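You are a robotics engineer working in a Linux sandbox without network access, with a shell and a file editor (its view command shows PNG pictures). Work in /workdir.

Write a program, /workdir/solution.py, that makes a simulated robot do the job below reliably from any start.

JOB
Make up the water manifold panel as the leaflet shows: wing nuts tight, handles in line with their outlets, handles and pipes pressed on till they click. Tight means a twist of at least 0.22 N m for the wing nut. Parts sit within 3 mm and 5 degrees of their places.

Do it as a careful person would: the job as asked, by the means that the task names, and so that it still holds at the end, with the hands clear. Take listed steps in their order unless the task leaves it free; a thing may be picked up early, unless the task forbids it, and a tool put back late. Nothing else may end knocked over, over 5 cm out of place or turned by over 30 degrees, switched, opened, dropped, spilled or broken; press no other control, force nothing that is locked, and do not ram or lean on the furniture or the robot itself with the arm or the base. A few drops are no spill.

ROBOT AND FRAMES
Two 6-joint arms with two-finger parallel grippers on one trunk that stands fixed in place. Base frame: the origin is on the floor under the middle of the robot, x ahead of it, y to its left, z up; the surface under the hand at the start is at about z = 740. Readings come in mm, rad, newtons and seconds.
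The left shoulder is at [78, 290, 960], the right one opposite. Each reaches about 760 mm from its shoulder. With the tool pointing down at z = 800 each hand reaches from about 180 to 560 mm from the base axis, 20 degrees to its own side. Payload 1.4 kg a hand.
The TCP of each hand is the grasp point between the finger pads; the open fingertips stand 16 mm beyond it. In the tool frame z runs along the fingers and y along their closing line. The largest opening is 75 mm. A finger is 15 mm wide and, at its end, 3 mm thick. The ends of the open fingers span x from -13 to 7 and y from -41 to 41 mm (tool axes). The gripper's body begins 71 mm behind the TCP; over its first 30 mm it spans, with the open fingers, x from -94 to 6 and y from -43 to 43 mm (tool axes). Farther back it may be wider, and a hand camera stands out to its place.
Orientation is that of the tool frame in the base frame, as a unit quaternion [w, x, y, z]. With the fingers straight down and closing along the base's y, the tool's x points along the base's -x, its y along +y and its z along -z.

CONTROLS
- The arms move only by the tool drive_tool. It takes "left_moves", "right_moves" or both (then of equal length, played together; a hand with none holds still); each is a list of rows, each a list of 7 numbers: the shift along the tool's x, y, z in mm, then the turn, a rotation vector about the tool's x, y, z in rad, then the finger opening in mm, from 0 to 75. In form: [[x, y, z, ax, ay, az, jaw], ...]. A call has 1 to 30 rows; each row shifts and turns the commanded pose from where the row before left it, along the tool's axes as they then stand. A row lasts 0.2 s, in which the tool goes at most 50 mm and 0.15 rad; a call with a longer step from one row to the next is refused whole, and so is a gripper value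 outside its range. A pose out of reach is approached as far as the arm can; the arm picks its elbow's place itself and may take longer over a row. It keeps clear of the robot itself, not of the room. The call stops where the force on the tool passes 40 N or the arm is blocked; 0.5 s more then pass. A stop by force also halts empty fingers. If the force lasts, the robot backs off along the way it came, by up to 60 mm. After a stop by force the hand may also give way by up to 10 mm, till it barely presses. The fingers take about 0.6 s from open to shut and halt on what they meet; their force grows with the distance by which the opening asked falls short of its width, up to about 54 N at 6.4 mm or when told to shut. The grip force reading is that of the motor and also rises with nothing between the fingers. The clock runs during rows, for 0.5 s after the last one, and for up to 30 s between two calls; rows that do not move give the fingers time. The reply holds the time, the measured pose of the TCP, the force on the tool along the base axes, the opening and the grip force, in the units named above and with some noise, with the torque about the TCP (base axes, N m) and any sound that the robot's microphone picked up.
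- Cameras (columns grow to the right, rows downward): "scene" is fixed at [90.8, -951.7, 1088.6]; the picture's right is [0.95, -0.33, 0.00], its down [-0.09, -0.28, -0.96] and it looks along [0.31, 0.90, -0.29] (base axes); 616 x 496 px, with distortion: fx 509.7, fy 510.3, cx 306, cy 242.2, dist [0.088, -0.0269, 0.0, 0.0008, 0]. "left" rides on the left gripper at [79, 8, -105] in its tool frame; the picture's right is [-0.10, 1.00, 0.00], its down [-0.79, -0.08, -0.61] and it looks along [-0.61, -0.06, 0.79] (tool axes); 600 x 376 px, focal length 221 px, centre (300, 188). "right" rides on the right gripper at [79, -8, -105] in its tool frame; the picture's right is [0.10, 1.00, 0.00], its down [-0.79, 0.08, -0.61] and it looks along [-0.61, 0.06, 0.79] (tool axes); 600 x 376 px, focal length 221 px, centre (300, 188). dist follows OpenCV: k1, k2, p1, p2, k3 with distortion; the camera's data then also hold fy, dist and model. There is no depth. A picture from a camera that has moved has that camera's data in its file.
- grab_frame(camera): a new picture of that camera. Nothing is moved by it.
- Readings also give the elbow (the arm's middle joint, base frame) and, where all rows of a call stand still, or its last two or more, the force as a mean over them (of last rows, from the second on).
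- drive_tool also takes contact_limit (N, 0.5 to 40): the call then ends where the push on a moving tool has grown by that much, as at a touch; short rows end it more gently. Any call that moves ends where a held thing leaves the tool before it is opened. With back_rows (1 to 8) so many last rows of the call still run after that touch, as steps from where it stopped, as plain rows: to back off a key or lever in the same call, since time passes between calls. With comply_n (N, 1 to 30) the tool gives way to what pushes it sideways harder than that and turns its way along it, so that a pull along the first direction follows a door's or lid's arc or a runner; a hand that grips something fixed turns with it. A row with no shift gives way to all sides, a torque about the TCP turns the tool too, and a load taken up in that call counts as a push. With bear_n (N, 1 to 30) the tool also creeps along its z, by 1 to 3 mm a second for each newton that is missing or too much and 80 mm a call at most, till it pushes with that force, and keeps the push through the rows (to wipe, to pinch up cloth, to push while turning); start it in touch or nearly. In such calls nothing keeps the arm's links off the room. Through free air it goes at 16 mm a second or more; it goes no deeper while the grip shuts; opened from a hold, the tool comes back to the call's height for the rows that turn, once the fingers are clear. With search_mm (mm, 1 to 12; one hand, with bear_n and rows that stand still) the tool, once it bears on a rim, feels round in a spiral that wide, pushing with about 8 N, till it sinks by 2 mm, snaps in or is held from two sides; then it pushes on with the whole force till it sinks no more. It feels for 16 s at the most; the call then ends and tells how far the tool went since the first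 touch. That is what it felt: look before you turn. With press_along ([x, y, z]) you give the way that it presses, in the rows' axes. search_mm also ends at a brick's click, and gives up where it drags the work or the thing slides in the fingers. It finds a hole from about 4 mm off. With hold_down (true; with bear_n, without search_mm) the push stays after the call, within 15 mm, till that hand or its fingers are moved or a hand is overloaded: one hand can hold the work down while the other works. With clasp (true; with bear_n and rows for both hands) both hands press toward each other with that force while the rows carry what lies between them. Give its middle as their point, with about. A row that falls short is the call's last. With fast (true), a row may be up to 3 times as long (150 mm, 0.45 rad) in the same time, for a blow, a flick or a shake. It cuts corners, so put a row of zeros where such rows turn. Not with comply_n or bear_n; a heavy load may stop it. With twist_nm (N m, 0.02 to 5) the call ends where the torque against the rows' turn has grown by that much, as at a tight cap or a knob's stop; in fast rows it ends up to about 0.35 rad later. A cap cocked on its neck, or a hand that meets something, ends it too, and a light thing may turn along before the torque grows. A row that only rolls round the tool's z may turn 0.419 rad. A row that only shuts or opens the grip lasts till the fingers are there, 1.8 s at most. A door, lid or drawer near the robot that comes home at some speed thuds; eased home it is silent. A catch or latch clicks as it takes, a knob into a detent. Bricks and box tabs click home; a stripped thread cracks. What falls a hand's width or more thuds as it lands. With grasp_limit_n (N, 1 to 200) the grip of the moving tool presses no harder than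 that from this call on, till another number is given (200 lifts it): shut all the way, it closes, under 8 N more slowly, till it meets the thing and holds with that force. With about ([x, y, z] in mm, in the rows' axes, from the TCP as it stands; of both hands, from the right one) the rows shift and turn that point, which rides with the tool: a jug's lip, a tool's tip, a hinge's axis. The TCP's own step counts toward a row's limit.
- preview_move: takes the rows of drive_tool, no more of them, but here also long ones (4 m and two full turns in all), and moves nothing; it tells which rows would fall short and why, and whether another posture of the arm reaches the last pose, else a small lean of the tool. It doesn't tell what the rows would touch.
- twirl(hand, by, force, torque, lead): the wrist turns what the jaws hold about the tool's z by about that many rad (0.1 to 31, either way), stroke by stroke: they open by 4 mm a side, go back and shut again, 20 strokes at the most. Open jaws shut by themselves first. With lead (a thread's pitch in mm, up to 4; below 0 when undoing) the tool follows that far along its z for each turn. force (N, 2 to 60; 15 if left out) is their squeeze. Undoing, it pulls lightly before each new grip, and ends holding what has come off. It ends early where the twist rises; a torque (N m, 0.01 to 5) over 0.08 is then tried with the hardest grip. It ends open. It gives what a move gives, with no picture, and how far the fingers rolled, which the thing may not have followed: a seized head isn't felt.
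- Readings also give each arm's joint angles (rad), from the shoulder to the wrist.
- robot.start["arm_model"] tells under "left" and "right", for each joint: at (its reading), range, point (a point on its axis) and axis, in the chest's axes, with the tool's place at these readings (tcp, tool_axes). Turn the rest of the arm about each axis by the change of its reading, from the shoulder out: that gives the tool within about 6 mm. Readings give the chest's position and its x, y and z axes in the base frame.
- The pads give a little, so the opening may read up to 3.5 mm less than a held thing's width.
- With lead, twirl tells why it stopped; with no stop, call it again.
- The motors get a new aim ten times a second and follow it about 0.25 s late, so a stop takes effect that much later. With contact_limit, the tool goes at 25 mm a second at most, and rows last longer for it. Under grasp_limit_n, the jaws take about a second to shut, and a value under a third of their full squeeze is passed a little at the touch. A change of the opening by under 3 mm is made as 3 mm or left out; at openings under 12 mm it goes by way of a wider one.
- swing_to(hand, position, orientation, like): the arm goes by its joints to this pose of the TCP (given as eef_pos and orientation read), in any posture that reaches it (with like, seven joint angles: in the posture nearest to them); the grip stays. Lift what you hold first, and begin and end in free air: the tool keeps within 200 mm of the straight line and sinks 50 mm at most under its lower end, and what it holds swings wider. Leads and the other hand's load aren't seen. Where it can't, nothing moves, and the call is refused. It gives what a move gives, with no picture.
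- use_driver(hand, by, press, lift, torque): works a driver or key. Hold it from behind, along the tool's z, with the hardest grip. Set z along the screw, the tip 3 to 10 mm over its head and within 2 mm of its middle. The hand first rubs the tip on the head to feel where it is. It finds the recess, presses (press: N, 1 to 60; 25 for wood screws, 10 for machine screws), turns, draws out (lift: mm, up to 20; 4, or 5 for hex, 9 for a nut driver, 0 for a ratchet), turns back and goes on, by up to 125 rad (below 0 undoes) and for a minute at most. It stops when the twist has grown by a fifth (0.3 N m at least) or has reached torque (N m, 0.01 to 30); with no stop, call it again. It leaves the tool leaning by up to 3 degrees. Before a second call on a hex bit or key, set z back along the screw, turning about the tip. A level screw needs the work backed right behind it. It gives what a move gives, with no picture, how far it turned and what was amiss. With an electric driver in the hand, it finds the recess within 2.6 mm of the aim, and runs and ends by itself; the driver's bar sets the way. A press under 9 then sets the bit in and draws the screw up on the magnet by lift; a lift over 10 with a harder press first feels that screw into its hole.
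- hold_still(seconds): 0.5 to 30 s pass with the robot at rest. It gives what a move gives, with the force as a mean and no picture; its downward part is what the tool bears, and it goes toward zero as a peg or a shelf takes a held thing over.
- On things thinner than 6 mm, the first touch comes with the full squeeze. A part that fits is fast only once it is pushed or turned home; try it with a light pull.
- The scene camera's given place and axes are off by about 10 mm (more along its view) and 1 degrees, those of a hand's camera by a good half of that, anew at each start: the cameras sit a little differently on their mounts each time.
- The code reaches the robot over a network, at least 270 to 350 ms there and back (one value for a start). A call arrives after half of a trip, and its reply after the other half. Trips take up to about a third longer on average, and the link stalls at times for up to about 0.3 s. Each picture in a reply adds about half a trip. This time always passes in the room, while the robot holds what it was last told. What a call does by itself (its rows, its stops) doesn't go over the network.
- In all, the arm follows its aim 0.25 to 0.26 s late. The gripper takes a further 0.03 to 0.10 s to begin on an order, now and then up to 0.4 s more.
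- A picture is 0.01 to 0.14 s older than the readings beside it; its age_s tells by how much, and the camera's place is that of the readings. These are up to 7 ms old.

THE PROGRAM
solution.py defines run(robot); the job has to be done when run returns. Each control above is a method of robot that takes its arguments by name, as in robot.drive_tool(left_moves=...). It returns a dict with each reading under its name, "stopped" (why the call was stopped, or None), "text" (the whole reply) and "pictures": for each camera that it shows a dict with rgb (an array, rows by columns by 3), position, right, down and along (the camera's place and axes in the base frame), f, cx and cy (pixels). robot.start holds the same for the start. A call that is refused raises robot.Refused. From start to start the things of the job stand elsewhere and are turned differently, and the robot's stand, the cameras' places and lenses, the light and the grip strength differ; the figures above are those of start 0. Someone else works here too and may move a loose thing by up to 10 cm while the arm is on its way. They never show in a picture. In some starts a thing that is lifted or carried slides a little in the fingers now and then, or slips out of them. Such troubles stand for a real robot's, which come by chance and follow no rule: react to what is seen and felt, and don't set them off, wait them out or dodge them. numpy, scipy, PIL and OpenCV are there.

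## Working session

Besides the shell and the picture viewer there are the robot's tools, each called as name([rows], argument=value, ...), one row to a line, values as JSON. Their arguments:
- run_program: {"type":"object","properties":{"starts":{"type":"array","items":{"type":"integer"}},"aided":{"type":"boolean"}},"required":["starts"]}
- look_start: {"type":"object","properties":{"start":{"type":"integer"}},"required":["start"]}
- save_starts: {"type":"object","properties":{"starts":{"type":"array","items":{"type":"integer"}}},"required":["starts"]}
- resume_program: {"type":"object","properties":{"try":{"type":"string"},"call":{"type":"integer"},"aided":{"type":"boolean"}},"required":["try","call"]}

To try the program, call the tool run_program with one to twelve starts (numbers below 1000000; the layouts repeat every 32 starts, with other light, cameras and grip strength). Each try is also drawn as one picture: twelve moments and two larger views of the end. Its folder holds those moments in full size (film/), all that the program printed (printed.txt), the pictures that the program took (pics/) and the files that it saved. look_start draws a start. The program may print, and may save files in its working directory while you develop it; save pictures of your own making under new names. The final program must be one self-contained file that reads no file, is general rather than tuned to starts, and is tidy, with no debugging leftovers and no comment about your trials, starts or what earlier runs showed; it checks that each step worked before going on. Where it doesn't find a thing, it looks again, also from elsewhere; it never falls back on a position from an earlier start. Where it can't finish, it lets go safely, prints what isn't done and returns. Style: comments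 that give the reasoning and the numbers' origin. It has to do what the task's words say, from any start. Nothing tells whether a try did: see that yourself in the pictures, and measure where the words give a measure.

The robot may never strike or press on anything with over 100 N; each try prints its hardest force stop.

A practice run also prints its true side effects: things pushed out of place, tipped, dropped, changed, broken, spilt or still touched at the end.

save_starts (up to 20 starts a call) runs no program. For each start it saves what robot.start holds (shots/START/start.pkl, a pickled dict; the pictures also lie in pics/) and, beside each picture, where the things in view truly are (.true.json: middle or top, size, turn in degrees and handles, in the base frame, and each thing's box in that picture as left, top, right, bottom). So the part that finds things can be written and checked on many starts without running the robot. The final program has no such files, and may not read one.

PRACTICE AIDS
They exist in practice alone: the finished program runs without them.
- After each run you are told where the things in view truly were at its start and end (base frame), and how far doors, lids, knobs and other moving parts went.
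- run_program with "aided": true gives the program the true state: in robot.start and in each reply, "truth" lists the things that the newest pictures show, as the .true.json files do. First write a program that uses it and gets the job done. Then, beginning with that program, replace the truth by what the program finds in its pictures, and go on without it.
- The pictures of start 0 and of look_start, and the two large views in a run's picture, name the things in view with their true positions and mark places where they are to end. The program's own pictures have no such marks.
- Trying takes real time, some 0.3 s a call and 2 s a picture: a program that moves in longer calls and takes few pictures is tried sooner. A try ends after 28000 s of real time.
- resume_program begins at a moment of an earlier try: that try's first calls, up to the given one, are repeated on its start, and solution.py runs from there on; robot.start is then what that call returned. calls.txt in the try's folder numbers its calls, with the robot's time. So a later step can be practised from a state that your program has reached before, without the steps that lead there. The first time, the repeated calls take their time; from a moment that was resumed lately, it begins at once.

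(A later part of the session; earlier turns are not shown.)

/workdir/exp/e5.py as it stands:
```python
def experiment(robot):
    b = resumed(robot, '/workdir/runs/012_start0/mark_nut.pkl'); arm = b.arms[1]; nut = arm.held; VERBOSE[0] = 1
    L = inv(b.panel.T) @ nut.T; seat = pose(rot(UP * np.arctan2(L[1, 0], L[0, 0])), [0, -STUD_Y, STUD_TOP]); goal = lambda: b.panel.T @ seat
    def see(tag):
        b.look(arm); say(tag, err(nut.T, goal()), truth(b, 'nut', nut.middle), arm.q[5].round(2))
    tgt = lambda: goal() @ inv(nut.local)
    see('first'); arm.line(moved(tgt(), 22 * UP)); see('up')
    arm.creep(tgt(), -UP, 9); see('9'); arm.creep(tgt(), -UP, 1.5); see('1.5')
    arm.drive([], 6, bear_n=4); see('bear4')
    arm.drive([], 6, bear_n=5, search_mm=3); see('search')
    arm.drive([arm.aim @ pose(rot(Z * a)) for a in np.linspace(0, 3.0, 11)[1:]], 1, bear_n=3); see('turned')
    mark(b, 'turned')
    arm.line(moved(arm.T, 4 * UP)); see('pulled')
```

```bash
cd /workdir; cat exp/debug.py exp/full.py tools/lg.py tools/mk.sh tools/tr.sh; cat /tmp/ed.py; df -h . | tail -1
```

```text
# ---- development only
import pickle, time, os, sys, traceback, copy
np.set_printoptions(suppress=True, linewidth=200, precision=2)
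LOG = dict(views=[], calls=[]); T0 = time.time(); NCALL = [0]; VERBOSE = [0]; START = [None]; BENCH = [None]
def say(*a):
    s = '[%d %.0fs] ' % (NCALL[0], time.time() - T0) + ' '.join(str(x) for x in a)
    open('trace.txt', 'a').write(s + '\n')
def err(A, B):
    return np.r_[A[:3, 3] - B[:3, 3], np.degrees(rotvec(A[:3, :3] @ B[:3, :3].T))].round(1)
class Spy:
    def __init__(s, r): s.r = r; s.start = r.start; s.Refused = r.Refused; s.truth = r.start.get('truth')
    def __getattr__(s, n):
        f = getattr(s.r, n)
        def g(**k):
            NCALL[0] += 1; out = f(**k)
            if out.get('truth'): s.truth = out['truth']
            LOG['calls'].append((NCALL[0], n, k, {a: b for a, b in out.items() if a not in ('pictures', 'text')}))
            if n != 'grab_frame':
                h = k.get('hand') or ('left' if 'left_moves' in k else 'right')
                extra = [l for l in out['text'].split('\n') if not l.startswith(('time', 'left', 'right', 'chest', 'stopped')) and 'so far' not in l]
                if VERBOSE[0] or out['stopped'] or extra:
                    say('   ', len(k.get(h + '_moves', [])), {a: b for a, b in k.items() if 'moves' not in a}, out.get(h + '_eef_pos'), 'F', out.get(h + '_mean force', out.get(h + '_force')), 'M', out.get(h + '_ft_torque'), 'o', out.get(h + '_opening'), (out['stopped'] or '')[:80], extra or '')
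            return out
        return g
def state(b):
    m = b.world.members
    return dict(P=b.world.P.copy(), m=[{k: (('ref', m.index(v)) if any(v is x for x in m) else v) for k, v in t.__dict__.items()
        if k in ('local', 'carrier', 'error', 'q', 'q_seen', 'load', 'balance', 'aim', 'jaw', 'held', 'mount', 'seat', 'opening', 'width', 'home', 'trim', 'misses', 'tight', 'stalls')} for t in m], leaflet=b.leaflet.local.copy())
def restore(b, s):
    if 'leaflet' in s: b.leaflet.local = s['leaflet']
    m = b.world.members; b.world.P = s['P'].copy() if 'P' in s else b.world.P
    for t, d in zip(m, s['m']):
        for k, v in d.items():
            if k != 'opening': setattr(t, k, m[v[1]] if isinstance(v, tuple) and len(v) and isinstance(v[0], str) and v[0] == 'ref' else v)
        if 'opening' in d: t.set(t.q, d['opening'])
def mark(b, name):
    say('MARK', name); pickle.dump(dict(state(b), call=NCALL[0], start=START[0]), open('mark_%s.pkl' % name, 'wb'))
def short(t): return ''.join(w[:3] for w in t.name.split()[:2])
def hook(cls, name):
    def deco(g):
        f = getattr(cls, name); setattr(cls, name, lambda s, *a, **k: g(f, s, *a, **k))
    return deco
def log_view(b, v):
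    st = state(b); del st['P']; LOG['views'].append(dict(copy.deepcopy(st), call=NCALL[0], hand=v.limb.hand, report={b.world.members.index(t): r for t, r in v.report.items()})); v.index = len(LOG['views']) - 1
def hooks():
    @hook(Lookout, '__init__')
    def _(f, b, robot): f(b, robot); BENCH[0] = b
    @hook(View, 'anchor')
    def _(f, v, thing):
        f(v, thing); b = BENCH[0]; log_view(b, v); arm = v.limb
        say(' look', v.index, arm.hand[0], ' '.join('%s %.2f' % (short(t), q) for t, (q, n) in v.report.items() if n > 25 and (q < .45 and t.name != 'fingers' or t is arm.held or t is b.panel or t is WATCH[0])), *[f(b, arm) for f in NOTE])
    @hook(Lookout, 'look')
    def _(f, b, arm, watch=None, *a, **k): WATCH[0] = watch; return f(b, arm, watch, *a, **k)
    @hook(Search, 'share')
    def _(f, s, T):
        q = f(s, T); say(' search', s.kind.name, s.point.round(), '->', carry(T, s.kind.shape.middle[None])[0].round(), 'tilt %.0f' % np.degrees(np.arccos(T[2, 2].clip(-1, 1))), '%.2f' % q); return q
    for name in MORE: name()
WATCH = [None]; MORE = []; NOTE = []
def dump(): LOG['start'] = START[0]; pickle.dump(LOG, open('log.pkl', 'wb'))
RUN = run
def run(robot):
    r = Spy(robot); START[0] = robot.start; hooks()
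    try: experiment(r)
    except Exception: print(traceback.format_exc()[-300:]); say(traceback.format_exc())
    dump(); print('calls', NCALL[0], 'secs', round(time.time() - T0), 'cpu', round(time.process_time()))
def resumed(robot, path, cls):
    s = pickle.load(open(path, 'rb')); now = robot.start; robot.start = START[0] = s['start']; b = cls(robot); restore(b, s); NCALL[0] = s['call']; b.surveyed = True
    return b
def truth(b, word, near):
    c = [t for t in b.robot.truth or [] if word in t['name']]
    if not c: return None
    t = min(c, key=lambda t: np.linalg.norm(np.array(t['centre']) - near)); return t['centre'], t['yaw'], t['tilt']
_print = print; SEAT = [None]; NSTEP = [0]; TROUBLES = []
def rel(b, part):
    """truth of the part in the true panel's frame (middle), yaw and tilt"""
    T = b.robot.truth or []; P = [t for t in T if 'panel' in t['name']]
    if P: b.true_panel = P[0]
    if not hasattr(b, 'true_panel'): return ''
    P = b.true_panel; words = part.name.split(); c = [t for t in T if all(w in t['name'] for w in words)]
    if not c: return ''
    R = spin(UP, np.radians(P['yaw'] + 90)); mine = carry(inv(b.panel.T), part.middle[None])[0]
    f = lambda t: (np.array(t['centre']) - [*P['centre'][:2], 772]) @ R
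    t = min(c, key=lambda t: np.linalg.norm(f(t) - mine))
    return 'true-est %s yaw %d tilt %d' % ((f(t) - mine).round(1), (t['yaw'] - P['yaw'] + 90) % 180 - 90, t['tilt']) if np.linalg.norm(f(t) - mine) < 30 else 'true?'
def ms(b, part, seat): s, t, y = b.miss(part, seat); return '%s t%.1f y%.1f' % (s.round(1), t, y)
def job_hooks():
    global print
    def print(*a):
        say('PRINT', *a); TROUBLES.append(' '.join(map(str, a)).replace('Trouble: ', '')[:70])
    NOTE.append(lambda b, arm: (ms(b, arm.held, SEAT[0]) + ' ' + rel(b, arm.held)) if arm.held is not None and SEAT[0] is not None else rel(b, WATCH[0] or arm.held) if WATCH[0] or arm.held else '')
    @hook(Job, 'attempt')
    def _(f, b, step, *a):
        say('STEP', step.__name__, *[getattr(x, 'name', '') for x in a[:1]]); ok = f(b, step, *a)
        if ok and step.__name__ != 'park': NSTEP[0] += 1; mark(b, '%02d' % NSTEP[0])
        dump()
        if len(TROUBLES) >= MOST[0] or os.path.exists('/workdir/STOP') or os.path.exists('STOP'): raise KeyboardInterrupt
        return ok
    @hook(Hands, 'route')
    def _(f, b, part, *a):
        t = time.time(); r = f(b, part, *a)
        say('ROUTE', part.name, part.middle.round(), 'tilt %.0f cost %.1f' % (np.degrees(np.arccos(part.T[2, 2].clip(-1, 1))), r.cost), r.arm.hand, 'w', part.kind.width[r.way], 'd', part.kind.depth[r.way], 'lean', np.degrees([lean_of(part.T @ r.pick), lean_of(r.target @ r.hold)]).round(), 'goal', r.goal, r.target[:3, 3].round(), '%.0fs' % (time.time() - t)); return r
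    @hook(Hands, 'take')
    def _(f, b, r): SEAT[0] = None; ROUTE[0] = r; f(b, r); ROUTE[0] = None
    @hook(Arm, 'grip')
    def _(f, a, o):
        r = ROUTE[0]; e = err(a.T, r.part.T @ r.pick) if r and o == 0 else None; f(a, o)
        if e is not None: say(' grip', e, a.opening)
    @hook(Hands, 'offer')
    def _(f, b, arm, seat, mouth): SEAT[0] = seat; f(b, arm, seat, mouth)
    @hook(Arm, 'settle')
    def _(f, a, T, shake=3):
        f(a, T, shake)
        if shake < 2: say(' down', ms(BENCH[0], a.held, SEAT[0]) if SEAT[0] is not None and a.held else err(a.T, T), 'F', a.reply[a.hand + '_force'])
        else: say(' settle', a.hand[0], err(a.T, T), 'lead', ((a.lead - a.sag(a.q)) * 1000).round(), *(['trim', (a.trim * np.ones(6) * 1000).round()] if a.load else []))
    @hook(Arm, 'take_aim')
    def _(f, a):
        T, t = a.T, a.reply['time']; f(a)
        if apart(T, a.T)[0] > 3 or a.reply['time'] == t: say(' AIM moved', err(a.T, T), a.reply['time'] - t)
    @hook(Arm, 'drive')
    def _(f, a, aims, rest=0, **how):
        out = f(a, aims, rest, **how)
        if len(aims) == 1 and rest == 3 and a.held is not None: say(' press', ms(BENCH[0], a.held, SEAT[0]), 'F', a.reply.get(a.hand + '_mean force'), 'lead', (a.aim[:3, 3] - a.read[:3, 3]).round(1), a.sounds)
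        return out
    @hook(Job, 'check')
    def _(f, b, part, seat, *a): say('CHECK', part.name, ms(b, part, seat), rel(b, part)); f(b, part, seat, *a)
    @hook(Job, 'plan_stroke')
    def _(f, b, nut, snug):
        p = f(b, nut, snug); PLAN[0] = '%s w%.0f d%.0f lean %.0f plan %.2f' % (p[0].hand[0], nut.kind.width[p[1]], nut.kind.depth[p[1]], np.degrees(lean_of(nut.T @ p[2])), p[3][-1]); return p
    @hook(Job, 'stroke')
    def _(f, b, nut, snug):
        FOLLOW[0] = ''; out = f(b, nut, snug); say('STROKE', PLAN[0], out, 'z %.1f' % (inv(b.panel.T) @ nut.T)[2, 3], FOLLOW[0]); return out
    @hook(Arm, 'follow')
    def _(f, a, way, **how):
        out = f(a, way, **how); FOLLOW[0] += ' %.0fN/%.2f' % (np.linalg.norm(a.reply[a.hand + '_force']), a.reply[a.hand + '_ft_torque'][2]); return out
MOST = [14]; RESUME = [None]; ROUTE = [None]; PLAN = [None]; FOLLOW = [None]
MORE.append(job_hooks)
def experiment(robot):
    try:
        if RESUME[0]: NSTEP[0] = int(RESUME[0][-6:-4]); resumed(robot, RESUME[0], Job).build()
        else: RUN(robot)
    except KeyboardInterrupt: _print('ABORTED')
    finally: _print(len(TROUBLES) - 1, 'troubles:', '; '.join(TROUBLES[:6] + TROUBLES[6:][-2:]))
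import sys,os,glob,json; os.chdir('/workdir'); sys.path.insert(0,'tools')
for f in 'head kin solid shapes world find space arm plan work hands job'.split():
    if os.path.exists(f'src/{f}.py'): exec(compile(open(f'src/{f}.py').read(),f'src/{f}.py','exec'))
exec(open('exp/debug.py').read())
from crops import grid
def say(*a): print(*a)
class Run:
    def __init__(s,name):
        s.dir=(glob.glob(f'runs/{name}')+glob.glob(f'runs/{name}*'))[0]; s.L=pickle.load(open(s.dir+'/log.pkl','rb')); s.start=s.L['start']; s._b=None
        s.pics=[c[0] for c in s.L['calls'] if c[1]=='grab_frame']; s.files=sorted((f for f in glob.glob(s.dir+'/pics/*.png') if not os.path.basename(f).startswith('000')),key=lambda f:int(os.path.basename(f).split('_')[0]))[-len(s.pics):]
    @property
    def b(s):
        if s._b is None: s._b=globals().get('Job',Lookout)(s)
        return s._b
    def picture(s,call):
        f=s.files[s.pics.index(call)]; p=json.load(open(f[:-4]+'.json')); p['rgb']=cv2.imread(f)[...,::-1]; return p
    def view(s,i):
        e=s.L['views'][i]; import copy; restore(s.b,copy.deepcopy(e)); a=s.b.arms[e['hand']=='right']; v=View(a,s.picture(e['call'])); v.anchor(s.b.panel if s.b.tray.local is None else s.b.tray); return v
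    def show(s,i,z=3,crop=(170,40,430,230),dots=True):
        v=s.view(i); im=overlay(s.b.world,v,z,crop=crop,dots=dots); cv2.putText(im,str(i),(3,18),0,.6,(255,255,0),2); return im
def overlay(w,v,s=3,things=None,crop=None,dots=True):
    things=things or [t for t in w.things() if t.name!='palm']
    e=Edges(v,things,3); im=cv2.resize(v.rgb[...,::-1],None,fx=s,fy=s,interpolation=cv2.INTER_CUBIC)
    im=(255*(im/255)**.75).astype('u1')
    if len(e.uv) and dots:
        o,sc=e.pick(np.zeros(len(e.uv)),np.ones(len(e.uv)))
        for u,a,b in zip(e.uv,o,sc): cv2.circle(im,tuple(((u+.5)*s).astype(int)),0 if s<3 else 1,(255,0,255) if abs(a)>1 else (0,255,0) if b>.3 else (0,255,255),-1)
    if crop: im=im[int(crop[1]*s):int(crop[3]*s),int(crop[0]*s):int(crop[2]*s)]
    return im[::-1,::-1].copy()
if __name__=='__main__':
    r=Run(sys.argv[1]); I=eval(sys.argv[2]); k=eval('dict(%s)'%(sys.argv[3] if len(sys.argv)>3 else '')); n=k.pop('n',2)
    cv2.imwrite('view/a.png',grid([r.show(i,**k) for i in I],n))
#!/bin/sh
# mk.sh [experiment]: builds solution.py (with the development hooks if an experiment is named)
cd /workdir
F=""; for f in head kin solid shapes world find space arm plan work hands job; do [ -f src/$f.py ] && F="$F src/$f.py"; done
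if [ -n "$1" ]; then cat $F exp/debug.py $(for e in "$@"; do echo exp/$e.py; done) > solution.py; else cat $F > solution.py; fi
python3 -m py_compile solution.py
#!/bin/sh
# tr.sh run from to [width] [grep -v pattern]
awk -v a=$2 -v b=$3 '{n=substr($1,2)+0} n>=a&&n<=b' /workdir/runs/$1/trace.txt | grep -v "${5:-zzzz}" | sed 's/^\[\([0-9]*\) [0-9]*s\] */\1 /; s/  */ /g; s/true-est/te/' | cut -c1-${4:-150}
import re
def sub(f,a,b,n=1):
    s=open(f).read(); assert s.count(a)>=1,(f,a); assert n==0 or s.count(a)==n,(f,a,s.count(a)); open(f,'w').write(s.replace(a,b))
def span(f,a,z,b):
    s=open(f).read(); assert s.count(a)==1,(f,a,s.count(a)); i=s.index(a); j=s.index(z,i+1) if z else len(s); open(f,'w').write(s[:i]+b+s[j:])
/dev/vda        252G  2.2G   79G   3% /
```

```bash
cd /workdir; cat src/find.py; sed -n 1,101p src/solid.py | grep -n "def \|class "; cat tools/cover.py
```

```text
# ---------------------------------------------------------------- finding things

def colour_mask(view, colour):
    a, b = np.moveaxis(tint(cv2.GaussianBlur(view.rgb, (0, 0), 0.7) * view.limb.balance), -1, 0)
    return {RED: (a > 0.17) & (a > 0.9 * b), BLUE: (b < -0.13) & (a < -0.02), WOOD: b > 0.1}[colour]


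def blobs(mask, least):
    count, labels, stats, _ = cv2.connectedComponentsWithStats(mask.astype('u1'))
    return [np.argwhere(labels == k)[:, ::-1].astype(float) for k in range(1, count) if stats[k, 4] >= least]


def ground(view, uv, z):
    """Where the pixels' rays meet a level plane."""
    C = view.limb.camera
    rays = view.rays(uv) @ C[:3, :3].T
    return C[:3, 3] + rays * (z - C[2, 3]) / np.minimum(rays[..., 2:], -0.05)


def find_strips(view):
    """The middles of the panel's hot and cold strips: two parallel 150 x 26 mm patches, 216 mm apart."""
    strips = {}
    for colour in (RED, BLUE):
        strips[colour] = []
        for uv in blobs(colour_mask(view, colour), 80):
            corners = cv2.boxPoints(cv2.minAreaRect(ground(view, uv, BOARD_Z + 4)[:, :2].astype('f4')))
            short, long = sorted([corners[1] - corners[0], corners[2] - corners[1]], key=np.linalg.norm)
            sizes = np.linalg.norm([long, short], axis=1)
            if 115 < sizes[0] < 200 and 15 < sizes[1] < 50 and view.inside(uv, 1).all():
                strips[colour].append((np.append(corners.mean(0), BOARD_Z + 4), np.append(unit(long), 0)))
    pairs = [(abs(np.linalg.norm(a - b) - 216) / 55 + abs(u @ unit(a - b)) / 0.3 + abs(v @ unit(a - b)) / 0.3, a, b)
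             for a, u in strips[RED] for b, v in strips[BLUE]]
    misfit, hot, cold = min(pairs, key=lambda pair: pair[0], default=(9, None, None))
    return (hot, cold) if misfit < 1.8 else None


def pin(world, view, thing, local, seen, sigma):
    """Draws points of a thing toward the lines of sight through where they seem to be."""
    limb = view.limb
    sights = unit(carry(inv(limb.camera), np.array(seen)))
    A, J, miss = thing.jacobian() - limb.jacobian(camera=True), [], []
    for p, sight in zip(carry(thing.T, np.array(local, float)), sights @ limb.camera[:3, :3].T):
        across = np.eye(3) - np.outer(sight, sight)
        J.append(np.c_[np.cross(p, across), across] @ A)
        miss.append(across @ (limb.camera[:3, 3] - p))
    world.measure(np.vstack(J), np.concatenate(miss), sigma)


def slopes(rgb):
    """The picture's gradients as a tensor (uu, uv, vv) of trace 1, and how much of an edge each pixel is."""
    smooth = cv2.GaussianBlur(rgb, (0, 0), 0.7)
    u, v = (cv2.Sobel(smooth, cv2.CV_32F, *order, scale=1 / 8) for order in ((1, 0), (0, 1)))
    tensor = np.array([u * u, u * v, v * v]).sum(3)
    size = tensor[0] + tensor[2] + 1e-6
    return tensor / size, size / (size + (2 + 0.025 * smooth.sum(2)) ** 2), size / cv2.dilate(size, None)


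def clues(views, things, stuff, points):
    """How much the pictures show at each point that the known things don't explain: that colour, or for grey stuff any edges."""
    total, count = np.zeros((2,) + points.shape[:-1])
    for view in views:
        C, size = view.camera, view.size // 4
        uv = np.mgrid[:size[1], :size[0]][::-1].reshape(2, -1).T * 4 + 1.5
        _, seen, normal, _ = cast(things + view.fingers, C[:3, 3], view.rays(uv) @ C[:3, :3].T)
        seen, upward = seen.reshape(size[::-1]).astype('u1'), normal[:, 2].reshape(size[::-1]) > 0.9
        if stuff in (RED, BLUE):
            sign, known = colour_mask(view, stuff), np.isin(seen, (stuff, HAND))
        elif stuff == WOOD:
            sign, known = colour_mask(view, stuff), seen != NONE
        else:
            sign = slopes(view.floats)[1] ** 2
            known = (seen != NONE) & ~(np.isin(seen, (MAT, WOOD)) & upward) | (cv2.dilate(seen, None) != seen)
            if stuff == BLACK:   # at least its sides are darker than the mat
                light = view.floats.sum(2)
                sign *= 0.3 + (cv2.erode(light, np.ones((5, 5))) < 0.6 * np.median(np.append(light[2::4, 2::4][seen == MAT], 0)))
        known = cv2.dilate(known.astype('u1'), None)
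        p = carry(inv(C), points)
        uv = view.project(p)
        inside = view.inside(uv, 4) & (p[..., 2] > 40)
        u, v = np.moveaxis(np.rint(uv).astype(int) * inside[..., None], -1, 0)
        weight = inside * (known[v // 4, u // 4] == 0) * (250 / np.linalg.norm(p, axis=-1)) ** 4
        total, count = total + weight * sign[v, u], count + weight
    return total / (count + 0.1)


class Pattern:
    """A shape's visible edges as seen from all sides, so that many poses can be tried at once."""
    SIDES, SAMPLES = 260, 56

    def __init__(self, shape):
        self.shape, self.own = shape, shape.stuff[0]
        k = np.arange(self.SIDES) + 0.5
        z, a = 1 - 2 * k / self.SIDES, k * np.pi * (3 - 5 ** 0.5)
        self.sides = np.c_[np.sqrt(1 - z * z) * np.cos(a), np.sqrt(1 - z * z) * np.sin(a), z]
        self.rows, self.length = np.zeros((self.SIDES, self.SAMPLES, 7), 'f4'), np.zeros(self.SIDES)

    def _learn(self, side):
        shape = self.shape
        eye = shape.middle + self.sides[side] * (170 + shape.radius)
        p, run = np.moveaxis(shape.edges[shape.outline(eye), :2], 1, 0)
        across = np.cross(run, unit(p - eye))
        length = np.linalg.norm(across, axis=1) + 1e-9
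        step = 0.5 * across / length[:, None]
        depth, stuff, normal = (a.reshape(3, len(p), -1) for a in shape.cast(eye, unit(np.vstack([p, p - step, p + step]) - eye)))
        border, crease = (stuff[1] != stuff[2])[:, 0], (normal[1] * normal[2]).sum(1) < 0.5
        weight = np.cumsum(length * np.where(border, 1, 0.3 * crease) * (depth[0, :, 0] > np.linalg.norm(p - eye, axis=1) - 0.5))
        inner = (stuff[1:] == self.own)[..., 0]
        rows = np.c_[p, run * np.where(inner[1], -1, 1)[:, None], border & inner.any(0)]
        self.rows[side] = rows[np.searchsorted(weight, (np.arange(self.SAMPLES) + 0.5) / self.SAMPLES * weight[-1])]
        self.length[side] = weight[-1]

    def seen_from(self, eyes):
        """For each eye: samples (point, way along the edge, whether the own stuff ends there) and their length."""
        side = ((eyes - self.shape.middle) @ self.sides.T).argmax(1)
        for k in np.unique(side[self.length[side] == 0]):
            self._learn(k)
        return self.rows[side], self.length[side]


class Patch:
    """The piece of a picture round a point, as tables of how well an edge of each direction fits at each pixel."""
    WAYS, WIDTHS = 16, (3.5, 2.2, 1.3, 0.7)

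    def __init__(self, view, pattern, point, reach, things):
        self.pattern, self.from_base = pattern, inv(view.camera)
        p = carry(self.from_base, point[None])[0]
        self.distance = np.linalg.norm(p)
        pixels = view.f * self.distance / p[2] ** 2   # to the mm, at the most
        scale = min(1, 70 / (pixels * pattern.shape.radius))
        half = int((pattern.shape.radius + reach) * pixels * scale) + 6
        self.f, self.centre = view.f * scale, (view.centre - view.project(p)) * scale + half
        grid = np.mgrid[:2 * half + 1, :2 * half + 1][::-1].transpose(1, 2, 0)
        uv = ((grid - self.centre) / scale + view.centre).astype('f4')
        rgb = cv2.GaussianBlur(view.floats, (0, 0), 0.5 / scale) if scale < 0.8 else view.floats
        rgb = cv2.remap(rgb, uv, None, cv2.INTER_CUBIC, borderMode=cv2.BORDER_REPLICATE).clip(0)
        tensor, edge, ridge = slopes(rgb)
        # What stands in front of the point's level hides it; there a pose is neither right nor wrong.
        C, coarse = view.camera, uv[::3, ::3]
        rays = view.rays(coarse.reshape(-1, 2)) @ C[:3, :3].T
        depth, stuff = cast(things + view.fingers, C[:3, 3], rays)[:2]
        hidden = (np.minimum(depth, 1e4) * rays[:, 2] + C[2, 3] > point[2] + 4) & (depth < self.distance + 10) | (stuff == HAND)
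        hidden = cv2.dilate(hidden.reshape(coarse.shape[:2]).astype('u1'), np.ones((2, 2)))
        self.open = (hidden[grid[..., 1] // 3, grid[..., 0] // 3] == 0) & view.inside(uv)
        self.open[[0, -1]] = self.open[:, [0, -1]] = False
        usual = np.array(TINTS[pattern.own], 'f4')
        rgb = cv2.GaussianBlur(rgb, (0, 0), 0.7)
        off = (tint(rgb * view.limb.balance) - usual[:2]) / usual[2:] * (1 - gloom(rgb) * (pattern.own == BLACK))
        suits = (0.08 + np.exp(-0.5 * (off ** 2).sum(2))).clip(0, 0.5) / 0.5
        tables = []
        for a in np.arange(self.WAYS) * 2 * np.pi / self.WAYS:
            c, s = np.cos(a), np.sin(a)
            plain = edge * ridge ** 0.5 * (tensor[0] * c * c + 2 * tensor[1] * c * s + tensor[2] * s * s) ** 4
            inner, outer = (np.roll(suits, (k * round(2.2 * s), k * round(2.2 * c)), (0, 1)) for k in (1, -1))
            tables += [plain, plain * inner * (1 - 0.6 * outer * (pattern.own in (RED, BLUE)))]
        tables = np.stack(tables, -1).astype('f4')
        self.tables = [cv2.GaussianBlur(cv2.dilate(tables, np.ones((2 * int(w) + 1,) * 2)), (0, 0), 0.5 + w / 2.5) for w in self.WIDTHS]

    def match(self, T, level):
        """For each pose: the mean fit of its edges where they are in sight, and their length in mm."""
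        A = (self.from_base @ T).astype('f4')
        rows, length = self.pattern.seen_from(-np.einsum('nji,nj->ni', A[:, :3, :3], A[:, :3, 3]))
        p, run = carry(A, rows[..., :3]), rows[..., 3:6] @ A[:, :3, :3].transpose(0, 2, 1)
        flat = p[..., :2] / np.maximum(p[..., 2:], 1)
        run = run[..., :2] - flat * run[..., 2:]
        way = np.rint(np.arctan2(-run[..., 0], run[..., 1]) * (self.WAYS / 2 / np.pi)).astype('i4') % self.WAYS
        u, v = np.moveaxis(np.rint(flat * self.f + self.centre).astype('i4').clip(0, len(self.open) - 1), -1, 0)
        seen = self.open[v, u]
        fit = self.tables[level][v, u, 2 * way + rows[..., 6].astype('i4')]
        return (fit * seen).sum(1) / seen.sum(1).clip(1), length * seen.mean(1)


class Search:
    """Finds a part's pose near a point: random poses, the best of them varied in ever smaller steps."""
    CHANCE = 0.2   # the fit that edges reach by luck

    def __init__(self, views, kind, point, reach, things):
        self.kind, self.point, self.reach = kind, point, reach
        patches = []
        for view in views:
            p = carry(inv(view.camera), point[None])[0]
            if p[2] > 50 and view.inside(view.project(p), 4):
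                patches.append((np.linalg.norm(p) ** 2 / p[2], view))
        patches = [Patch(view, kind.pattern, point, reach, things) for _, view in sorted(patches, key=lambda pair: pair[0])[:4]]
        self.patches = sorted(patches, key=lambda patch: -patch.open.mean() * patch.f / patch.distance)[:3]

    def merit(self, T, level):
        return sum((fit - self.CHANCE) * length for fit, length in (patch.match(T, level) for patch in self.patches))

    def share(self, T):
        fit, length = np.array([patch.match(T[None], 2) for patch in self.patches]).reshape(-1, 2).T
        return fit @ length / max(length.sum(), 6 * self.kind.shape.radius)

    def _vary(self, T, free, size):
        """Copies of poses, turned about the vertical and shifted; the free ones in all six ways."""
        shape = self.kind.shape
        step = DICE.normal(size=(len(T), 6)) * size * DICE.uniform(0.3, 1.3, (len(T), 1))
        step[:, [0, 1, 5]] *= np.where(free[:, None], 1, [0, 0, 0.15])
        R, middle = rot(step[:, :3] * 1.3 / shape.radius) @ T[:, :3, :3], carry(T, shape.middle[None])[:, 0]
        return poses(R, middle + step[:, 3:] - R @ shape.middle)

    def refine(self, T, free, first=0):
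        """The best pose that these lead to, and whether it is a free one."""
        pixel = min(patch.distance / patch.f for patch in self.patches)
        for level, keep, brood in ((0, 90, 20), (1, 50, 30), (1, 30, 40), (2, 20, 50), (2, 14, 60), (3, 10, 80), (3, 6, 80))[first:]:
            merit = self.merit(T, level)
            best = np.argsort(-merit * np.where(free, 0.9, 1))[:keep]   # a free pose has more ways to fit by luck
            T, free = T[best], free[best]
            young = self._vary(np.repeat(T, brood, 0), np.repeat(free, brood), 0.9 * Patch.WIDTHS[level] * pixel)
            young[::brood] = T
            T = young[self.merit(young, level).reshape(-1, brood).argmax(1) + brood * np.arange(len(T))]
            if keep == 30:   # a part that looks much the same either way up must be tried both ways
                T, free = np.concatenate([T, T[:10] @ self.kind.flip]), np.r_[free, free[:10]]
        best = (self.merit(T, 3) * np.where(free, 0.9, 1)).argmax()
        return T[best], free[best]

    def lying(self, relief, count=5000):
        """The best pose that rests on what is there: as on a plane, or at any tilt where the ground has a step."""
        shape = self.kind.shape
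        xy = self.point[:2] + DICE.normal(size=(count, 2)) * self.reach / 2.2
        R = spin(UP, DICE.uniform(0, 2 * np.pi, count)) @ np.array(self.kind.rests)[DICE.integers(len(self.kind.rests), size=count), :3, :3]
        heights = relief.top(xy[:200] + DICE.normal(size=(200, 2)) * min(shape.radius / 3, 8))
        free = (np.ptp(heights) > 5) & (np.arange(count) % 2 == 0)
        R = rot(DICE.normal(size=(count, 3)) * [1, 1, 0] * min(12 / shape.radius, 0.5) * free[:, None]) @ R
        p = (shape.hull - shape.middle).astype('f4') @ R.transpose(0, 2, 1).astype('f4')
        z = (relief.top(xy[:, None] + 0.88 * p[..., :2]) - p[..., 2]).max(1)
        return self.refine(poses(R, np.c_[xy, z] - R @ shape.middle), free)
8:def carry(T, points):
12:class Solid:
16:    def __init__(self, stuff, lower, upper):
36:def prism(stuff, axis, outline, low, high, taper=1.0):
43:def box(stuff, x0, x1, y0, y1, z0, z1):
47:def rod(stuff, axis, middle, radius, low, high, taper=1.0, sides=20, phase=0.0):
52:class Shape:
55:    def __init__(self, solids):
71:    def depth(self, p, margin):
81:    def outline(self, eye):
86:    def cast(self, eye, rays):
exec(open("/workdir/tools/plantest.py").read().split("if __na"+"me")[0])
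rng=np.random.default_rng(int(sys.argv[2]) if len(sys.argv)>2 else 0)
def drop(kind,relief,xy):
    pts=np.vstack([kind.shape.hull,kind.shape.points])-kind.shape.middle
    def height(R,xy):
        p=pts@R.transpose(0,2,1); return (relief.top(xy[:,None]+.97*p[...,:2])-p[...,2]).max(1)
    R=(rot(rng.normal(size=3)*(.15 if kind.mass else 1.2))@rot(UP*rng.uniform(0,7)))[None]; xy=xy[None]; z=height(R,xy)
    for k in range(260):
        s=.12*.99**k; R2=rot(rng.normal(size=(24,3))*s*min(1,30/kind.shape.radius))@R; xy2=xy+rng.normal(size=(24,2))*s*9; z2=height(R2,xy2)
        c=z2+.12*np.linalg.norm(xy2-xy,axis=1); i=c.argmin()
        if c[i]<z[0]: R,xy,z=R2[i:i+1],xy2[i:i+1],z2[i:i+1]
    return pose(R[0],np.r_[xy[0],z[0]]-R[0]@kind.shape.middle)
def build(b,stage):
    S=b.SIDE; put=lambda p,s:(p.put(b.panel.T@s,0,b.panel),setattr(p,'seat',s))
    if stage>0:
        for c in S: put(b.manifolds[c][0],seat_at(S[c]*SEAT_X,0,SEAT_Z))
    if stage>1:
        for p,y in zip(b.bars,(STUD_Y,-STUD_Y)): put(p,seat_at(0,y,BAR_Z))
    if stage>2:
        for p,y in zip(b.nuts,(STUD_Y,-STUD_Y)): put(p,seat_at(0,y,52))
    if stage>3:
        for c in S:
            for p,y in zip(b.handles[c],BRANCHES): put(p,seat_at(S[c]*(SEAT_X+STEM_X),y,SEAT_Z+STEM_FOOT))
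def case(b,n,stage,k):
    setup(b,n); build(b,stage)
    return [b.manifolds[RED]+b.manifolds[BLUE],b.bars,b.nuts,b.handles[RED]+b.handles[BLUE],b.pipes[RED]+b.pipes[BLUE]][stage][k]
def trial(b,p,stage):
    OUT.clear()
    try: [b.fit_manifold,b.fit_bar,b.start_nut,b.fit_handle,b.fit_pipe][stage](p)
    except StopIteration: return True
    except Trouble as e: return False
LIMIT=0
if __name__=='__main__':
  b=Dry(Fake(0)); res=[]
  for it in range(int(sys.argv[1])):
    n=rng.choice([k for k in range(32) if k!=14]); stage=rng.choice([0,1,1,2,2,3,3,3,4,4,4]); k=rng.integers(6 if stage>2 else 2)
    p=case(b,n,stage,k)
    if p.local is None: continue
    m=p.middle[:2]; xy=m+unit(b.panel.T[:2,3]-m)*rng.uniform(0,110)+rng.normal(size=2)*30
    if xy[0]<185: continue
    T=drop(p.kind,b.relief(but=[p]),xy); p.put(T,0); t=time.time(); L=carry(inv(b.tray.T),p.middle[None])[0]; Lp=carry(inv(b.panel.T),p.middle[None])[0]
    ok=trial(b,p,stage); res.append((n,stage,k,T,ok)); pickle.dump(res,open('/workdir/view/cover%s.pkl'%sys.argv[2],'wb'))
    print(len(res)-1,'OK ' if ok else 'BAD',n,p.name,'tray',L.round(),'panel',Lp.round(),'tilt %.0f'%np.degrees(np.arccos(T[2,2])),' '.join(OUT),'%.0fs'%(time.time()-t),flush=True)
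```

```bash
cd /workdir; grep -l "search_mm" exp/*.py bak/*/*.py 2>/dev/null; grep -h "search_mm" runs/*/trace.txt runs/*/printed.txt | cut -c1-420 | head -20; ls runs | tr '\n' ' '
```

```text
exp/e5.py
[174 84s]     drive_tool 6 {'bear_n': 5, 'search_mm': 3} [441.1, -224.0, 859.7] F [-1.32, -0.6, 7.08] M [-0.1, 0.01, 0.05] o 36.4  ['the right tool went since the first touch: [0.4, 0.3, -0.3]']
003_start0 004_start0 004_start16 005_start0 005_start10 005_start13 005_start26 005_start27 005_start7 006_start0 007_start0 008_start0 009_start0 010_start0 011_start0 012_start0 013_start0 014_start0 015_start0 016_start0 017_start0 017_start1 018_start0 019_start0 019_start13 019_start15 019_start5 020_start0 020_start2 020_start28 020_start5 021_start0 021_start2 021_start28 021_start5 022_start2 023_start0 023_start16 023_start2 023_start28 024_start0 024_start7 025_start15 025_start16 025_start28 025_start5 
```

```bash
cd /workdir; grep -n "turned in the fingers" runs/025_start28/trace.txt | head; awk '/turned in the fingers/{print NR}' runs/025_start28/trace.txt | head -4 | while read n; do sed -n "$((n-7)),$((n))p" runs/025_start28/trace.txt | cut -c1-190; echo; done
```

```text
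497:[942 3343s] PRINT Trouble: the red handle has turned in the fingers too far to be put in place
611:[1086 3888s] PRINT Trouble: the blue handle has turned in the fingers too far to be put in place
718:[1224 4363s] PRINT Trouble: the blue handle has turned in the fingers too far to be put in place
732:[1247 4417s] PRINT Trouble: the blue handle has turned in the fingers too far to be put in place
[933 3322s] ROUTE red handle [ 374. -161.  763.] tilt 1 cost 3.7 right w 16.0 d 10 lean [29. 30.] goal 0 [604. -91. 811.] 1s
[936 3329s]  look 160 r pan 0.84 redhan 0.75 true-est [ 0.9 -1.  -0.2] yaw -54 tilt 0
[937 3331s]  settle r [ 0.8  0.9  0.6  0.1 -0.3 -0.2] lead [-2.  1.  2. -0. -1. -5.]
[938 3333s]  look 161 r pan 0.91 redhan 0.71 true-est [ 1.2 -1.1 -0.1] yaw -54 tilt 0
[939 3335s]  settle r [-1.2 -0.2 -0.4  0.1  0.1 -0. ] lead [-0.  2. -5.  2.  2. -1.]
[940 3337s]  grip [-1.2 -0.2 -0.4  0.1  0.1 -0. ] 14.8
[942 3343s]  look 162 r pan 0.77 redhan 0.75 true-est [ 1.7 -1.  -0.6] yaw -54 tilt 1
[942 3343s] PRINT Trouble: the red handle has turned in the fingers too far to be put in place

[1077 3867s] ROUTE blue handle [424. 176. 763.] tilt 1 cost 3.4 left w 16.0 d 10 lean [30. 30.] goal 1 [470. -91. 811.] 1s
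[1080 3874s]  look 198 l pan 0.90 bluhan 0.77 true?
[1081 3877s]  settle l [-0.6  0.5 -0.1  0.1  0.  -0.2] lead [ 0.  1. -1. -3. -1.  4.]
[1082 3878s]  look 199 l pan 0.89 bluhan 0.65 true?
[1083 3881s]  settle l [-1.5  0.1 -0.5  0.2  0.2 -0.2] lead [-2. -0. -1. -5. -3.  2.]
[1084 3883s]  grip [-1.5  0.1 -0.5  0.2  0.2 -0.2] 15.1
[1086 3888s]  look 200 l pan 0.85 bluhan 0.66 true?
[1086 3888s] PRINT Trouble: the blue handle has turned in the fingers too far to be put in place

[1213 4339s] ROUTE blue handle [486. 108. 763.] tilt 1 cost 3.4 left w 16.0 d 10 lean [30. 30.] goal 0 [471. -90. 811.] 1s
[1218 4351s]  look 233 l pan 0.78 bluhan 0.78 true?
[1219 4353s]  settle l [-2.2  0.6 -1.4  0.2  0.3 -0.2] lead [-1.  1. -6. -1.  0.  4.]
[1220 4354s]  look 234 l pan 0.76 bluhan 0.75 true?
[1221 4357s]  settle l [-0.5  0.   0.6  0.1  0.   0. ] lead [-1.  3. -1. -2. -2. -0.]
[1222 4358s]  grip [-0.5  0.   0.6  0.1  0.   0. ] 14.8
[1224 4363s]  look 235 l pan 0.80 bluhan 0.74 true?
[1224 4363s] PRINT Trouble: the blue handle has turned in the fingers too far to be put in place

[1238 4397s] ROUTE blue handle [439. 108. 762.] tilt 0 cost 3.5 left w 16.0 d 10 lean [30. 30.] goal 0 [472. -90. 811.] 1s
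[1241 4404s]  look 239 l pan 0.78 bluhan 0.79 true?
[1242 4406s]  settle l [-2.2  1.3 -1.5  0.3  0.4  0.1] lead [-0.  0. -4. -4. -4. -0.]
[1243 4408s]  look 240 l pan 0.83 bluhan 0.85 true?
[1244 4411s]  settle l [-0.   1.7 -0.3  0.2 -0.  -0.1] lead [ 3.  1. -2. -2. -2.  6.]
[1245 4412s]  grip [-0.   1.7 -0.3  0.2 -0.  -0.1] 14.7
[1247 4417s]  look 241 l pan 0.74 bluhan 0.71 true?
[1247 4417s] PRINT Trouble: the blue handle has turned in the fingers too far to be put in place
```

```bash
cd /workdir; f=$(grep -l "search_mm" runs/*/trace.txt); echo $f; n=$(grep -n search_mm $f | head -1 | cut -d: -f1); sed -n "$((n-12)),$((n+14))p" $f | cut -c1-230; grep -n -B3 -A8 "search_mm" exp/e5.py | cut -c1-200
```

```text
runs/014_start0/trace.txt
[165 27s]     drive_tool 1 {} [440.2, -224.8, 869.3] F [-6.4, -1.5, -0.3] M [-0.08, 0.03, -0.07] o 36.4  
[166 28s] look 2 r pan 0.88 winnut 0.75
[166 28s] 9 [ 1.   0.2  9.5 -0.8 -0.1  0.2] ([441.0, -224.0, 857.0], 180.0, 7) -1.3
[167 30s]     drive_tool 2 {} [441.9, -224.7, 868.2] F [-0.4, 0.3, 2.8] M [-0.02, 0.02, -0.06] o 36.4  
[168 32s]     drive_tool 2 {} [440.4, -224.8, 864.8] F [-1.0, 1.4, 2.6] M [-0.08, 0.08, 0.0] o 36.4  
[169 33s]     drive_tool 2 {} [439.4, -224.8, 862.2] F [-0.4, 0.1, 2.4] M [-0.06, 0.04, -0.03] o 36.4  
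[170 34s]     drive_tool 1 {} [440.6, -225.3, 861.4] F [-7.3, 0.3, -0.2] M [-0.04, -0.06, -0.04] o 36.4  
[171 37s] look 3 r pan 0.90 winnut 0.75
[171 37s] 1.5 [ 1.2  1.7  2.   0.8 -0.3  0.2] ([441.0, -222.0, 849.0], 180.0, 8) -1.3
[172 43s]     drive_tool 6 {'bear_n': 4} [440.4, -224.9, 860.5] F [-2.95, -0.29, 6.28] M [-0.01, -0.01, 0.0] o 36.4  
[173 45s] look 4 r pan 0.90 winnut 0.79
[173 45s] bear4 [ 1.2  2.   1.5  0.3 -0.4  0.1] ([441.0, -222.0, 849.0], 180.0, 8) -1.3
[174 84s]     drive_tool 6 {'bear_n': 5, 'search_mm': 3} [441.1, -224.0, 859.7] F [-1.32, -0.6, 7.08] M [-0.1, 0.01, 0.05] o 36.4  ['the right tool went since the first touch: [0.4, 0.3, -0.3]']
[175 87s] look 5 r pan 0.90 winnut 0.78
[175 87s] search [ 1.5  1.5  1.3 -2.4  0.2 -0.3] ([442.0, -223.0, 849.0], 179.0, 5) -1.29
[176 98s]     drive_tool 11 {'bear_n': 3} [442.1, -225.6, 858.3] F [5.6, -3.0, -0.5] M [0.0, -0.03, 0.05] o 36.4  
[177 100s] look 6 r pan 0.91 colman 0.60 winnut 0.63
[177 100s] turned [  -0.2    3.    -3.5   -0.2   21.6 -169.6] ([441.0, -226.0, 843.0], 9.0, 8) 1.46
[177 100s] MARK turned
[178 105s]     drive_tool 3 {} [442.5, -225.6, 859.7] F [0.0, -3.3, -4.3] M [0.02, -0.08, 0.07] o 36.4  
[179 107s] look 7 r pan 0.94 winnut 0.58
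[179 107s] pulled [  -0.2    3.2   -1.2   -0.1   20.9 -169.8] ([441.0, -226.0, 844.0], 9.0, 8) 1.46
7-    see('first'); arm.line(moved(tgt(), 22 * UP)); see('up')
8-    arm.creep(tgt(), -UP, 9); see('9'); arm.creep(tgt(), -UP, 1.5); see('1.5')
9-    arm.drive([], 6, bear_n=4); see('bear4')
10:    arm.drive([], 6, bear_n=5, search_mm=3); see('search')
11-    arm.drive([arm.aim @ pose(rot(Z * a)) for a in np.linspace(0, 3.0, 11)[1:]], 1, bear_n=3); see('turned')
12-    mark(b, 'turned')
13-    arm.line(moved(arm.T, 4 * UP)); see('pulled')
```

```bash
cd /workdir; awk '/STEP fit_nut/{c++} c>=1' runs/025_start28/trace.txt | grep -v "STROKE" | sed -n 1,75p | sed 's/^\[\([0-9]*\) [0-9]*s\] */\1 /; s/  */ /g; s/true-est/te/' | cut -c1-150
```

```text
211 STEP fit_nut wing nut
211 ROUTE wing nut [401. 248. 763.] tilt 89 cost 5.8 left w 37.6 d 8.0 lean [19. 70.] goal 1 [538. 3. 830.] 1s
216 look 60 l pan 0.73 winnut 0.97 te [-0.5 -1.2 -1.5] yaw -33 tilt 90
217 settle l [ 0.8 -0.7 1.1 0. -0.1 -0.1] lead [-2. -0. 6. -5. -1. -0.]
218 look 61 l pan 0.75 winnut 0.90 te [-0.5 -1.1 -1.4] yaw -33 tilt 90
219 settle l [-0.6 0.2 0.2 0. 0. 0.2] lead [ 1. 2. -3. 1. 1. -2.]
220 grip [-0.6 0.2 0.2 0. 0. 0.2] 36.4
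222 look 62 l pan 0.76 winnut 0.91 te [-0.8 -1. -0.3] yaw -34 tilt 90
225 look 63 l pan 0.65 winnut 0.74 [-0. 1. 31.3] t1.0 y0.9 te [-0.1 -0.9 -0.1] yaw -72 tilt 2
226 settle l [-1.5 -0.1 -2. 0.4 0.6 0.2] lead [ -2. 1. -1. -13. -6. -0.]
227 look 64 l pan 0.54 winnut 0.76 [-2.2 -1. 17.8] t0.6 y-0.3 te [ 0.1 -0.9 -0.6] yaw -73 tilt 2
228 settle l [-1.2 -0.2 -2.5 0.3 0.6 0.1] lead [ -2. -1. 0. -10. -5. -1.]
229 settle l [-1.1 -0.1 -1.9 0.1 0.4 -0. ] lead [-1. -1. -2. -3. -0. -0.]
230 settle l [-0.5 -0.3 -1.2 0.2 0.2 0.2] lead [-2. 0. -2. -1. -6. -2.]
231 settle l [-1.2 -0.6 -2.5 0.2 0.4 0.2] lead [-3. -2. -3. -0. -5. -3.]
232 look 65 l pan 0.68 winnut 0.74 [-2.4 -2.1 11.3] t0.5 y0.2 te [ 0.3 -0.9 -0.1] yaw -72 tilt 2
233 settle l [-1. -1.2 -1.2 0.2 0.2 0.2] lead [-4. 1. -2. -1. -7. -3.]
234 settle l [-0.7 -1.2 -2.2 0.2 0.4 0.1] lead [-3. -4. 1. -2. -4. -3.]
235 settle l [-1.8 -0.7 -2.3 0.1 0.5 0.2] lead [-3. 0. -6. 2. -6. -5.]
236 settle l [-1. -1.6 -0.9 0.2 0.2 0.2] lead [-5. 1. -2. -1. -8. -4.]
237 look 66 l pan 0.65 winnut 0.83 [-1.4 -2.4 13. ] t0.2 y0.1 te [ 0.3 -0.5 -0.8] yaw -72 tilt 1
238 settle l [-1.6 -1.3 -1.5 0.2 0.3 0.2] lead [-5. 1. -5. 0. -8. -4.]
239 settle l [ 1.5 -1.7 0.3 0. -0.1 0.3] lead [-3. -3. 6. 1. -8. -4.]
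240 settle l [-0.2 -1.5 -1.5 0.2 0.3 0.2] lead [-4. -3. 3. -4. -7. -3.]
241 settle l [ 0.2 -1. -1.4 0.2 0.3 0.2] lead [-3. -3. 4. -6. -6. -2.]
242 look 67 l pan 0.68 winnut 0.80 [-0.8 -1.7 12.9] t0.3 y0.1 te [-0.3 -0.3 -0.7] yaw -72 tilt 1
243 down [ 1.1 -2.1 7.1] t0.5 y-0.2 F [-6.7, 2.5, 1.8]
244 down [ 4.6 -2.9 6.7] t1.7 y-0.1 F [-4.6, 1.2, 2.3]
245 down [ 0.7 -1.3 12.8] t0.1 y0.1 F [-1.2, 0.6, -1.5]
246 look 68 l pan 0.66 winnut 0.78 [ 0.1 -1.9 13.5] t0.2 y0.2 te [-0.2 -0.1 -0.3] yaw -72 tilt 1
247 settle l [ 1.4 -0.6 -0.6 -0. 0.2 0.3] lead [-1. -4. 6. -1. -4. -5.]
248 settle l [ 0.4 -2.1 -1.5 0.1 0.4 0.2] lead [-4. -5. 7. -5. -8. -6.]
249 settle l [ 1.2 -1.1 -1.2 0.2 0.2 0.3] lead [-2. -5. 9. -8. -7. -2.]
250 settle l [ 0.9 -2. -2.1 0.1 0.2 0.1] lead [-4. -8. 9. -2. -6. -4.]
251 down [ 3.3 -2.6 6.8] t0.6 y-0.0 F [-2.4, 0.7, 0.0]
252 down [ 5. -3.2 6.5] t1.5 y-0.1 F [-3.8, 1.7, 0.7]
253 down [ 1.2 -1.4 11.5] t0.3 y0.1 F [5.2, -1.4, -2.4]
254 look 69 l pan 0.66 winnut 0.79 [ 0.2 -2.4 12.4] t0.4 y0.0 te [-0.3 0.5 -0.2] yaw -72 tilt 2
255 settle l [ 0.9 -1.9 -2.3 0.2 0.4 -0. ] lead [ -3. -9. 13. -12. -3. -0.]
256 settle l [ 0.7 -2.3 -2.7 0.3 0.5 0. ] lead [ -4. -9. 13. -12. -5. -1.]
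257 settle l [ 0.6 -2.4 -2.5 0.2 0.5 0.1] lead [-5. -9. 12. -9. -6. -4.]
258 settle l [ 0.8 -2.2 -2.6 0.2 0.5 0.1] lead [ -4. -9. 12. -10. -6. -3.]
259 down [ 3.1 -4.4 6.6] t0.8 y-0.2 F [-5.5, 1.3, 1.4]
260 down [ 5.5 -6. 6.4] t1.8 y-0.4 F [-1.1, 0.3, 0.4]
261 down [ 0.6 -2. 10.6] t0.4 y0.1 F [-0.8, 0.6, -1.0]
262 look 70 l pan 0.68 winnut 0.81 [-0.6 -3.1 11.8] t0.5 y-0.1 te [ 0.5 0.1 -0.7] yaw -72 tilt 2
263 settle l [ 1.7 -2.7 -2.4 0.3 0.2 0.1] lead [ -5. -11. 15. -8. -8. -0.]
264 settle l [ 2.1 -2.1 -2.1 0.2 0. 0.1] lead [ -3. -11. 14. -5. -6. 0.]
265 settle l [ 1.9 -2.4 -2. 0.2 0.1 0.2] lead [ -4. -10. 13. -4. -8. -3.]
266 settle l [ 1.3 -2.5 -3.5 0.2 0.4 0.1] lead [ -5. -13. 14. -7. -7. -3.]
267 down [ 4.2 -3.2 6.8] t0.8 y-0.2 F [4.3, -1.1, 1.6]
268 down [ 6.6 -3.4 6.4] t1.6 y-0.2 F [-4.9, 1.6, 2.4]
269 down [ 2. -2.6 11.8] t0.1 y-0.1 F [1.5, -1.0, -2.4]
270 look 71 l pan 0.67 winnut 0.77 [ 1.8 -1.9 12.7] t0.1 y0.1 te [ 0.1 -0.1 -0.5] yaw -72 tilt 1
271 settle l [ 1.6 -1.9 -2.2 0. 0.4 0. ] lead [ -2. -11. 14. -6. -2. -4.]
272 settle l [ 0.7 -3. -2.1 0.1 0.3 -0.1] lead [ -5. -10. 12. -4. -3. -3.]
273 settle l [ 0.7 -3.2 -3. 0.1 0.4 0. ] lead [ -6. -12. 11. -1. -5. -6.]
274 settle l [ 0.6 -3.2 -3. 0.1 0.3 -0.1] lead [ -6. -12. 12. -1. -3. -3.]
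275 down [ 2.5 -4.6 6.5] t1.0 y-0.3 F [-0.8, 0.9, 1.0]
276 down [ 4.1 -5.1 6.1] t1.6 y-0.3 F [-4.9, 1.8, 2.2]
277 down [ 0.1 -3.2 10. ] t0.4 y0.0 F [3.6, -1.1, -2.1]
278 look 72 l pan 0.71 winnut 0.80 [-0.7 -4. 11.4] t0.4 y-0.1 te [-0.3 0.1 -0.2] yaw -72 tilt 2
279 settle l [ 0.6 -3.7 -2.5 0.2 0.3 0.1] lead [ -7. -10. 12. -4. -8. -6.]
280 settle l [ 0.9 -2.9 -3.1 0.1 0.3 0.1] lead [ -6. -12. 12. -3. -7. -5.]
281 settle l [ 1. -3.7 -2.8 0.1 0.3 0. ] lead [ -7. -12. 14. -2. -7. -5.]
282 settle l [ 1.4 -2.9 -3. 0.1 0.3 0.1] lead [ -5. -13. 15. -5. -6. -4.]
283 down [ 5.3 -6.2 6.3] t1.3 y-0.2 F [-4.4, 0.7, 1.0]
284 down [ 5.6 -6.7 6. ] t1.7 y-0.4 F [-1.1, -0.3, 2.2]
285 down [ 8.1 -5.9 2.2] t2.0 y-0.0 F [7.0, -2.2, -1.3]
287 look 73 l pan 0.75 winnut 0.79 [10.2 -7.7 4.8] t2.2 y0.2 te [0.2 0.6 0.4] yaw -72 tilt 2
288 down [ 2.2 -3.6 11.6] t0.4 y0.1 F [1.2, -0.4, -2.2]
289 look 74 l pan 0.71 winnut 0.78 [-0.2 -6. 12. ] t0.3 y-0.1 te [0.3 0. 0.2] yaw -72 tilt 1
290 settle l [ 0.2 -3.9 -4.6 0.2 0.3 -0. ] lead [ -8. -15. 11. 1. -7. -4.]
291 settle l [ 1.1 -3.2 -3.3 0.2 0.3 0.1] lead [ -6. -13. 13. -4. -8. -4.]
292 settle l [ 0.7 -3.1 -3.3 0.1 0.2 0.2] lead [ -6. -11. 9. 2. -9. -5.]
```

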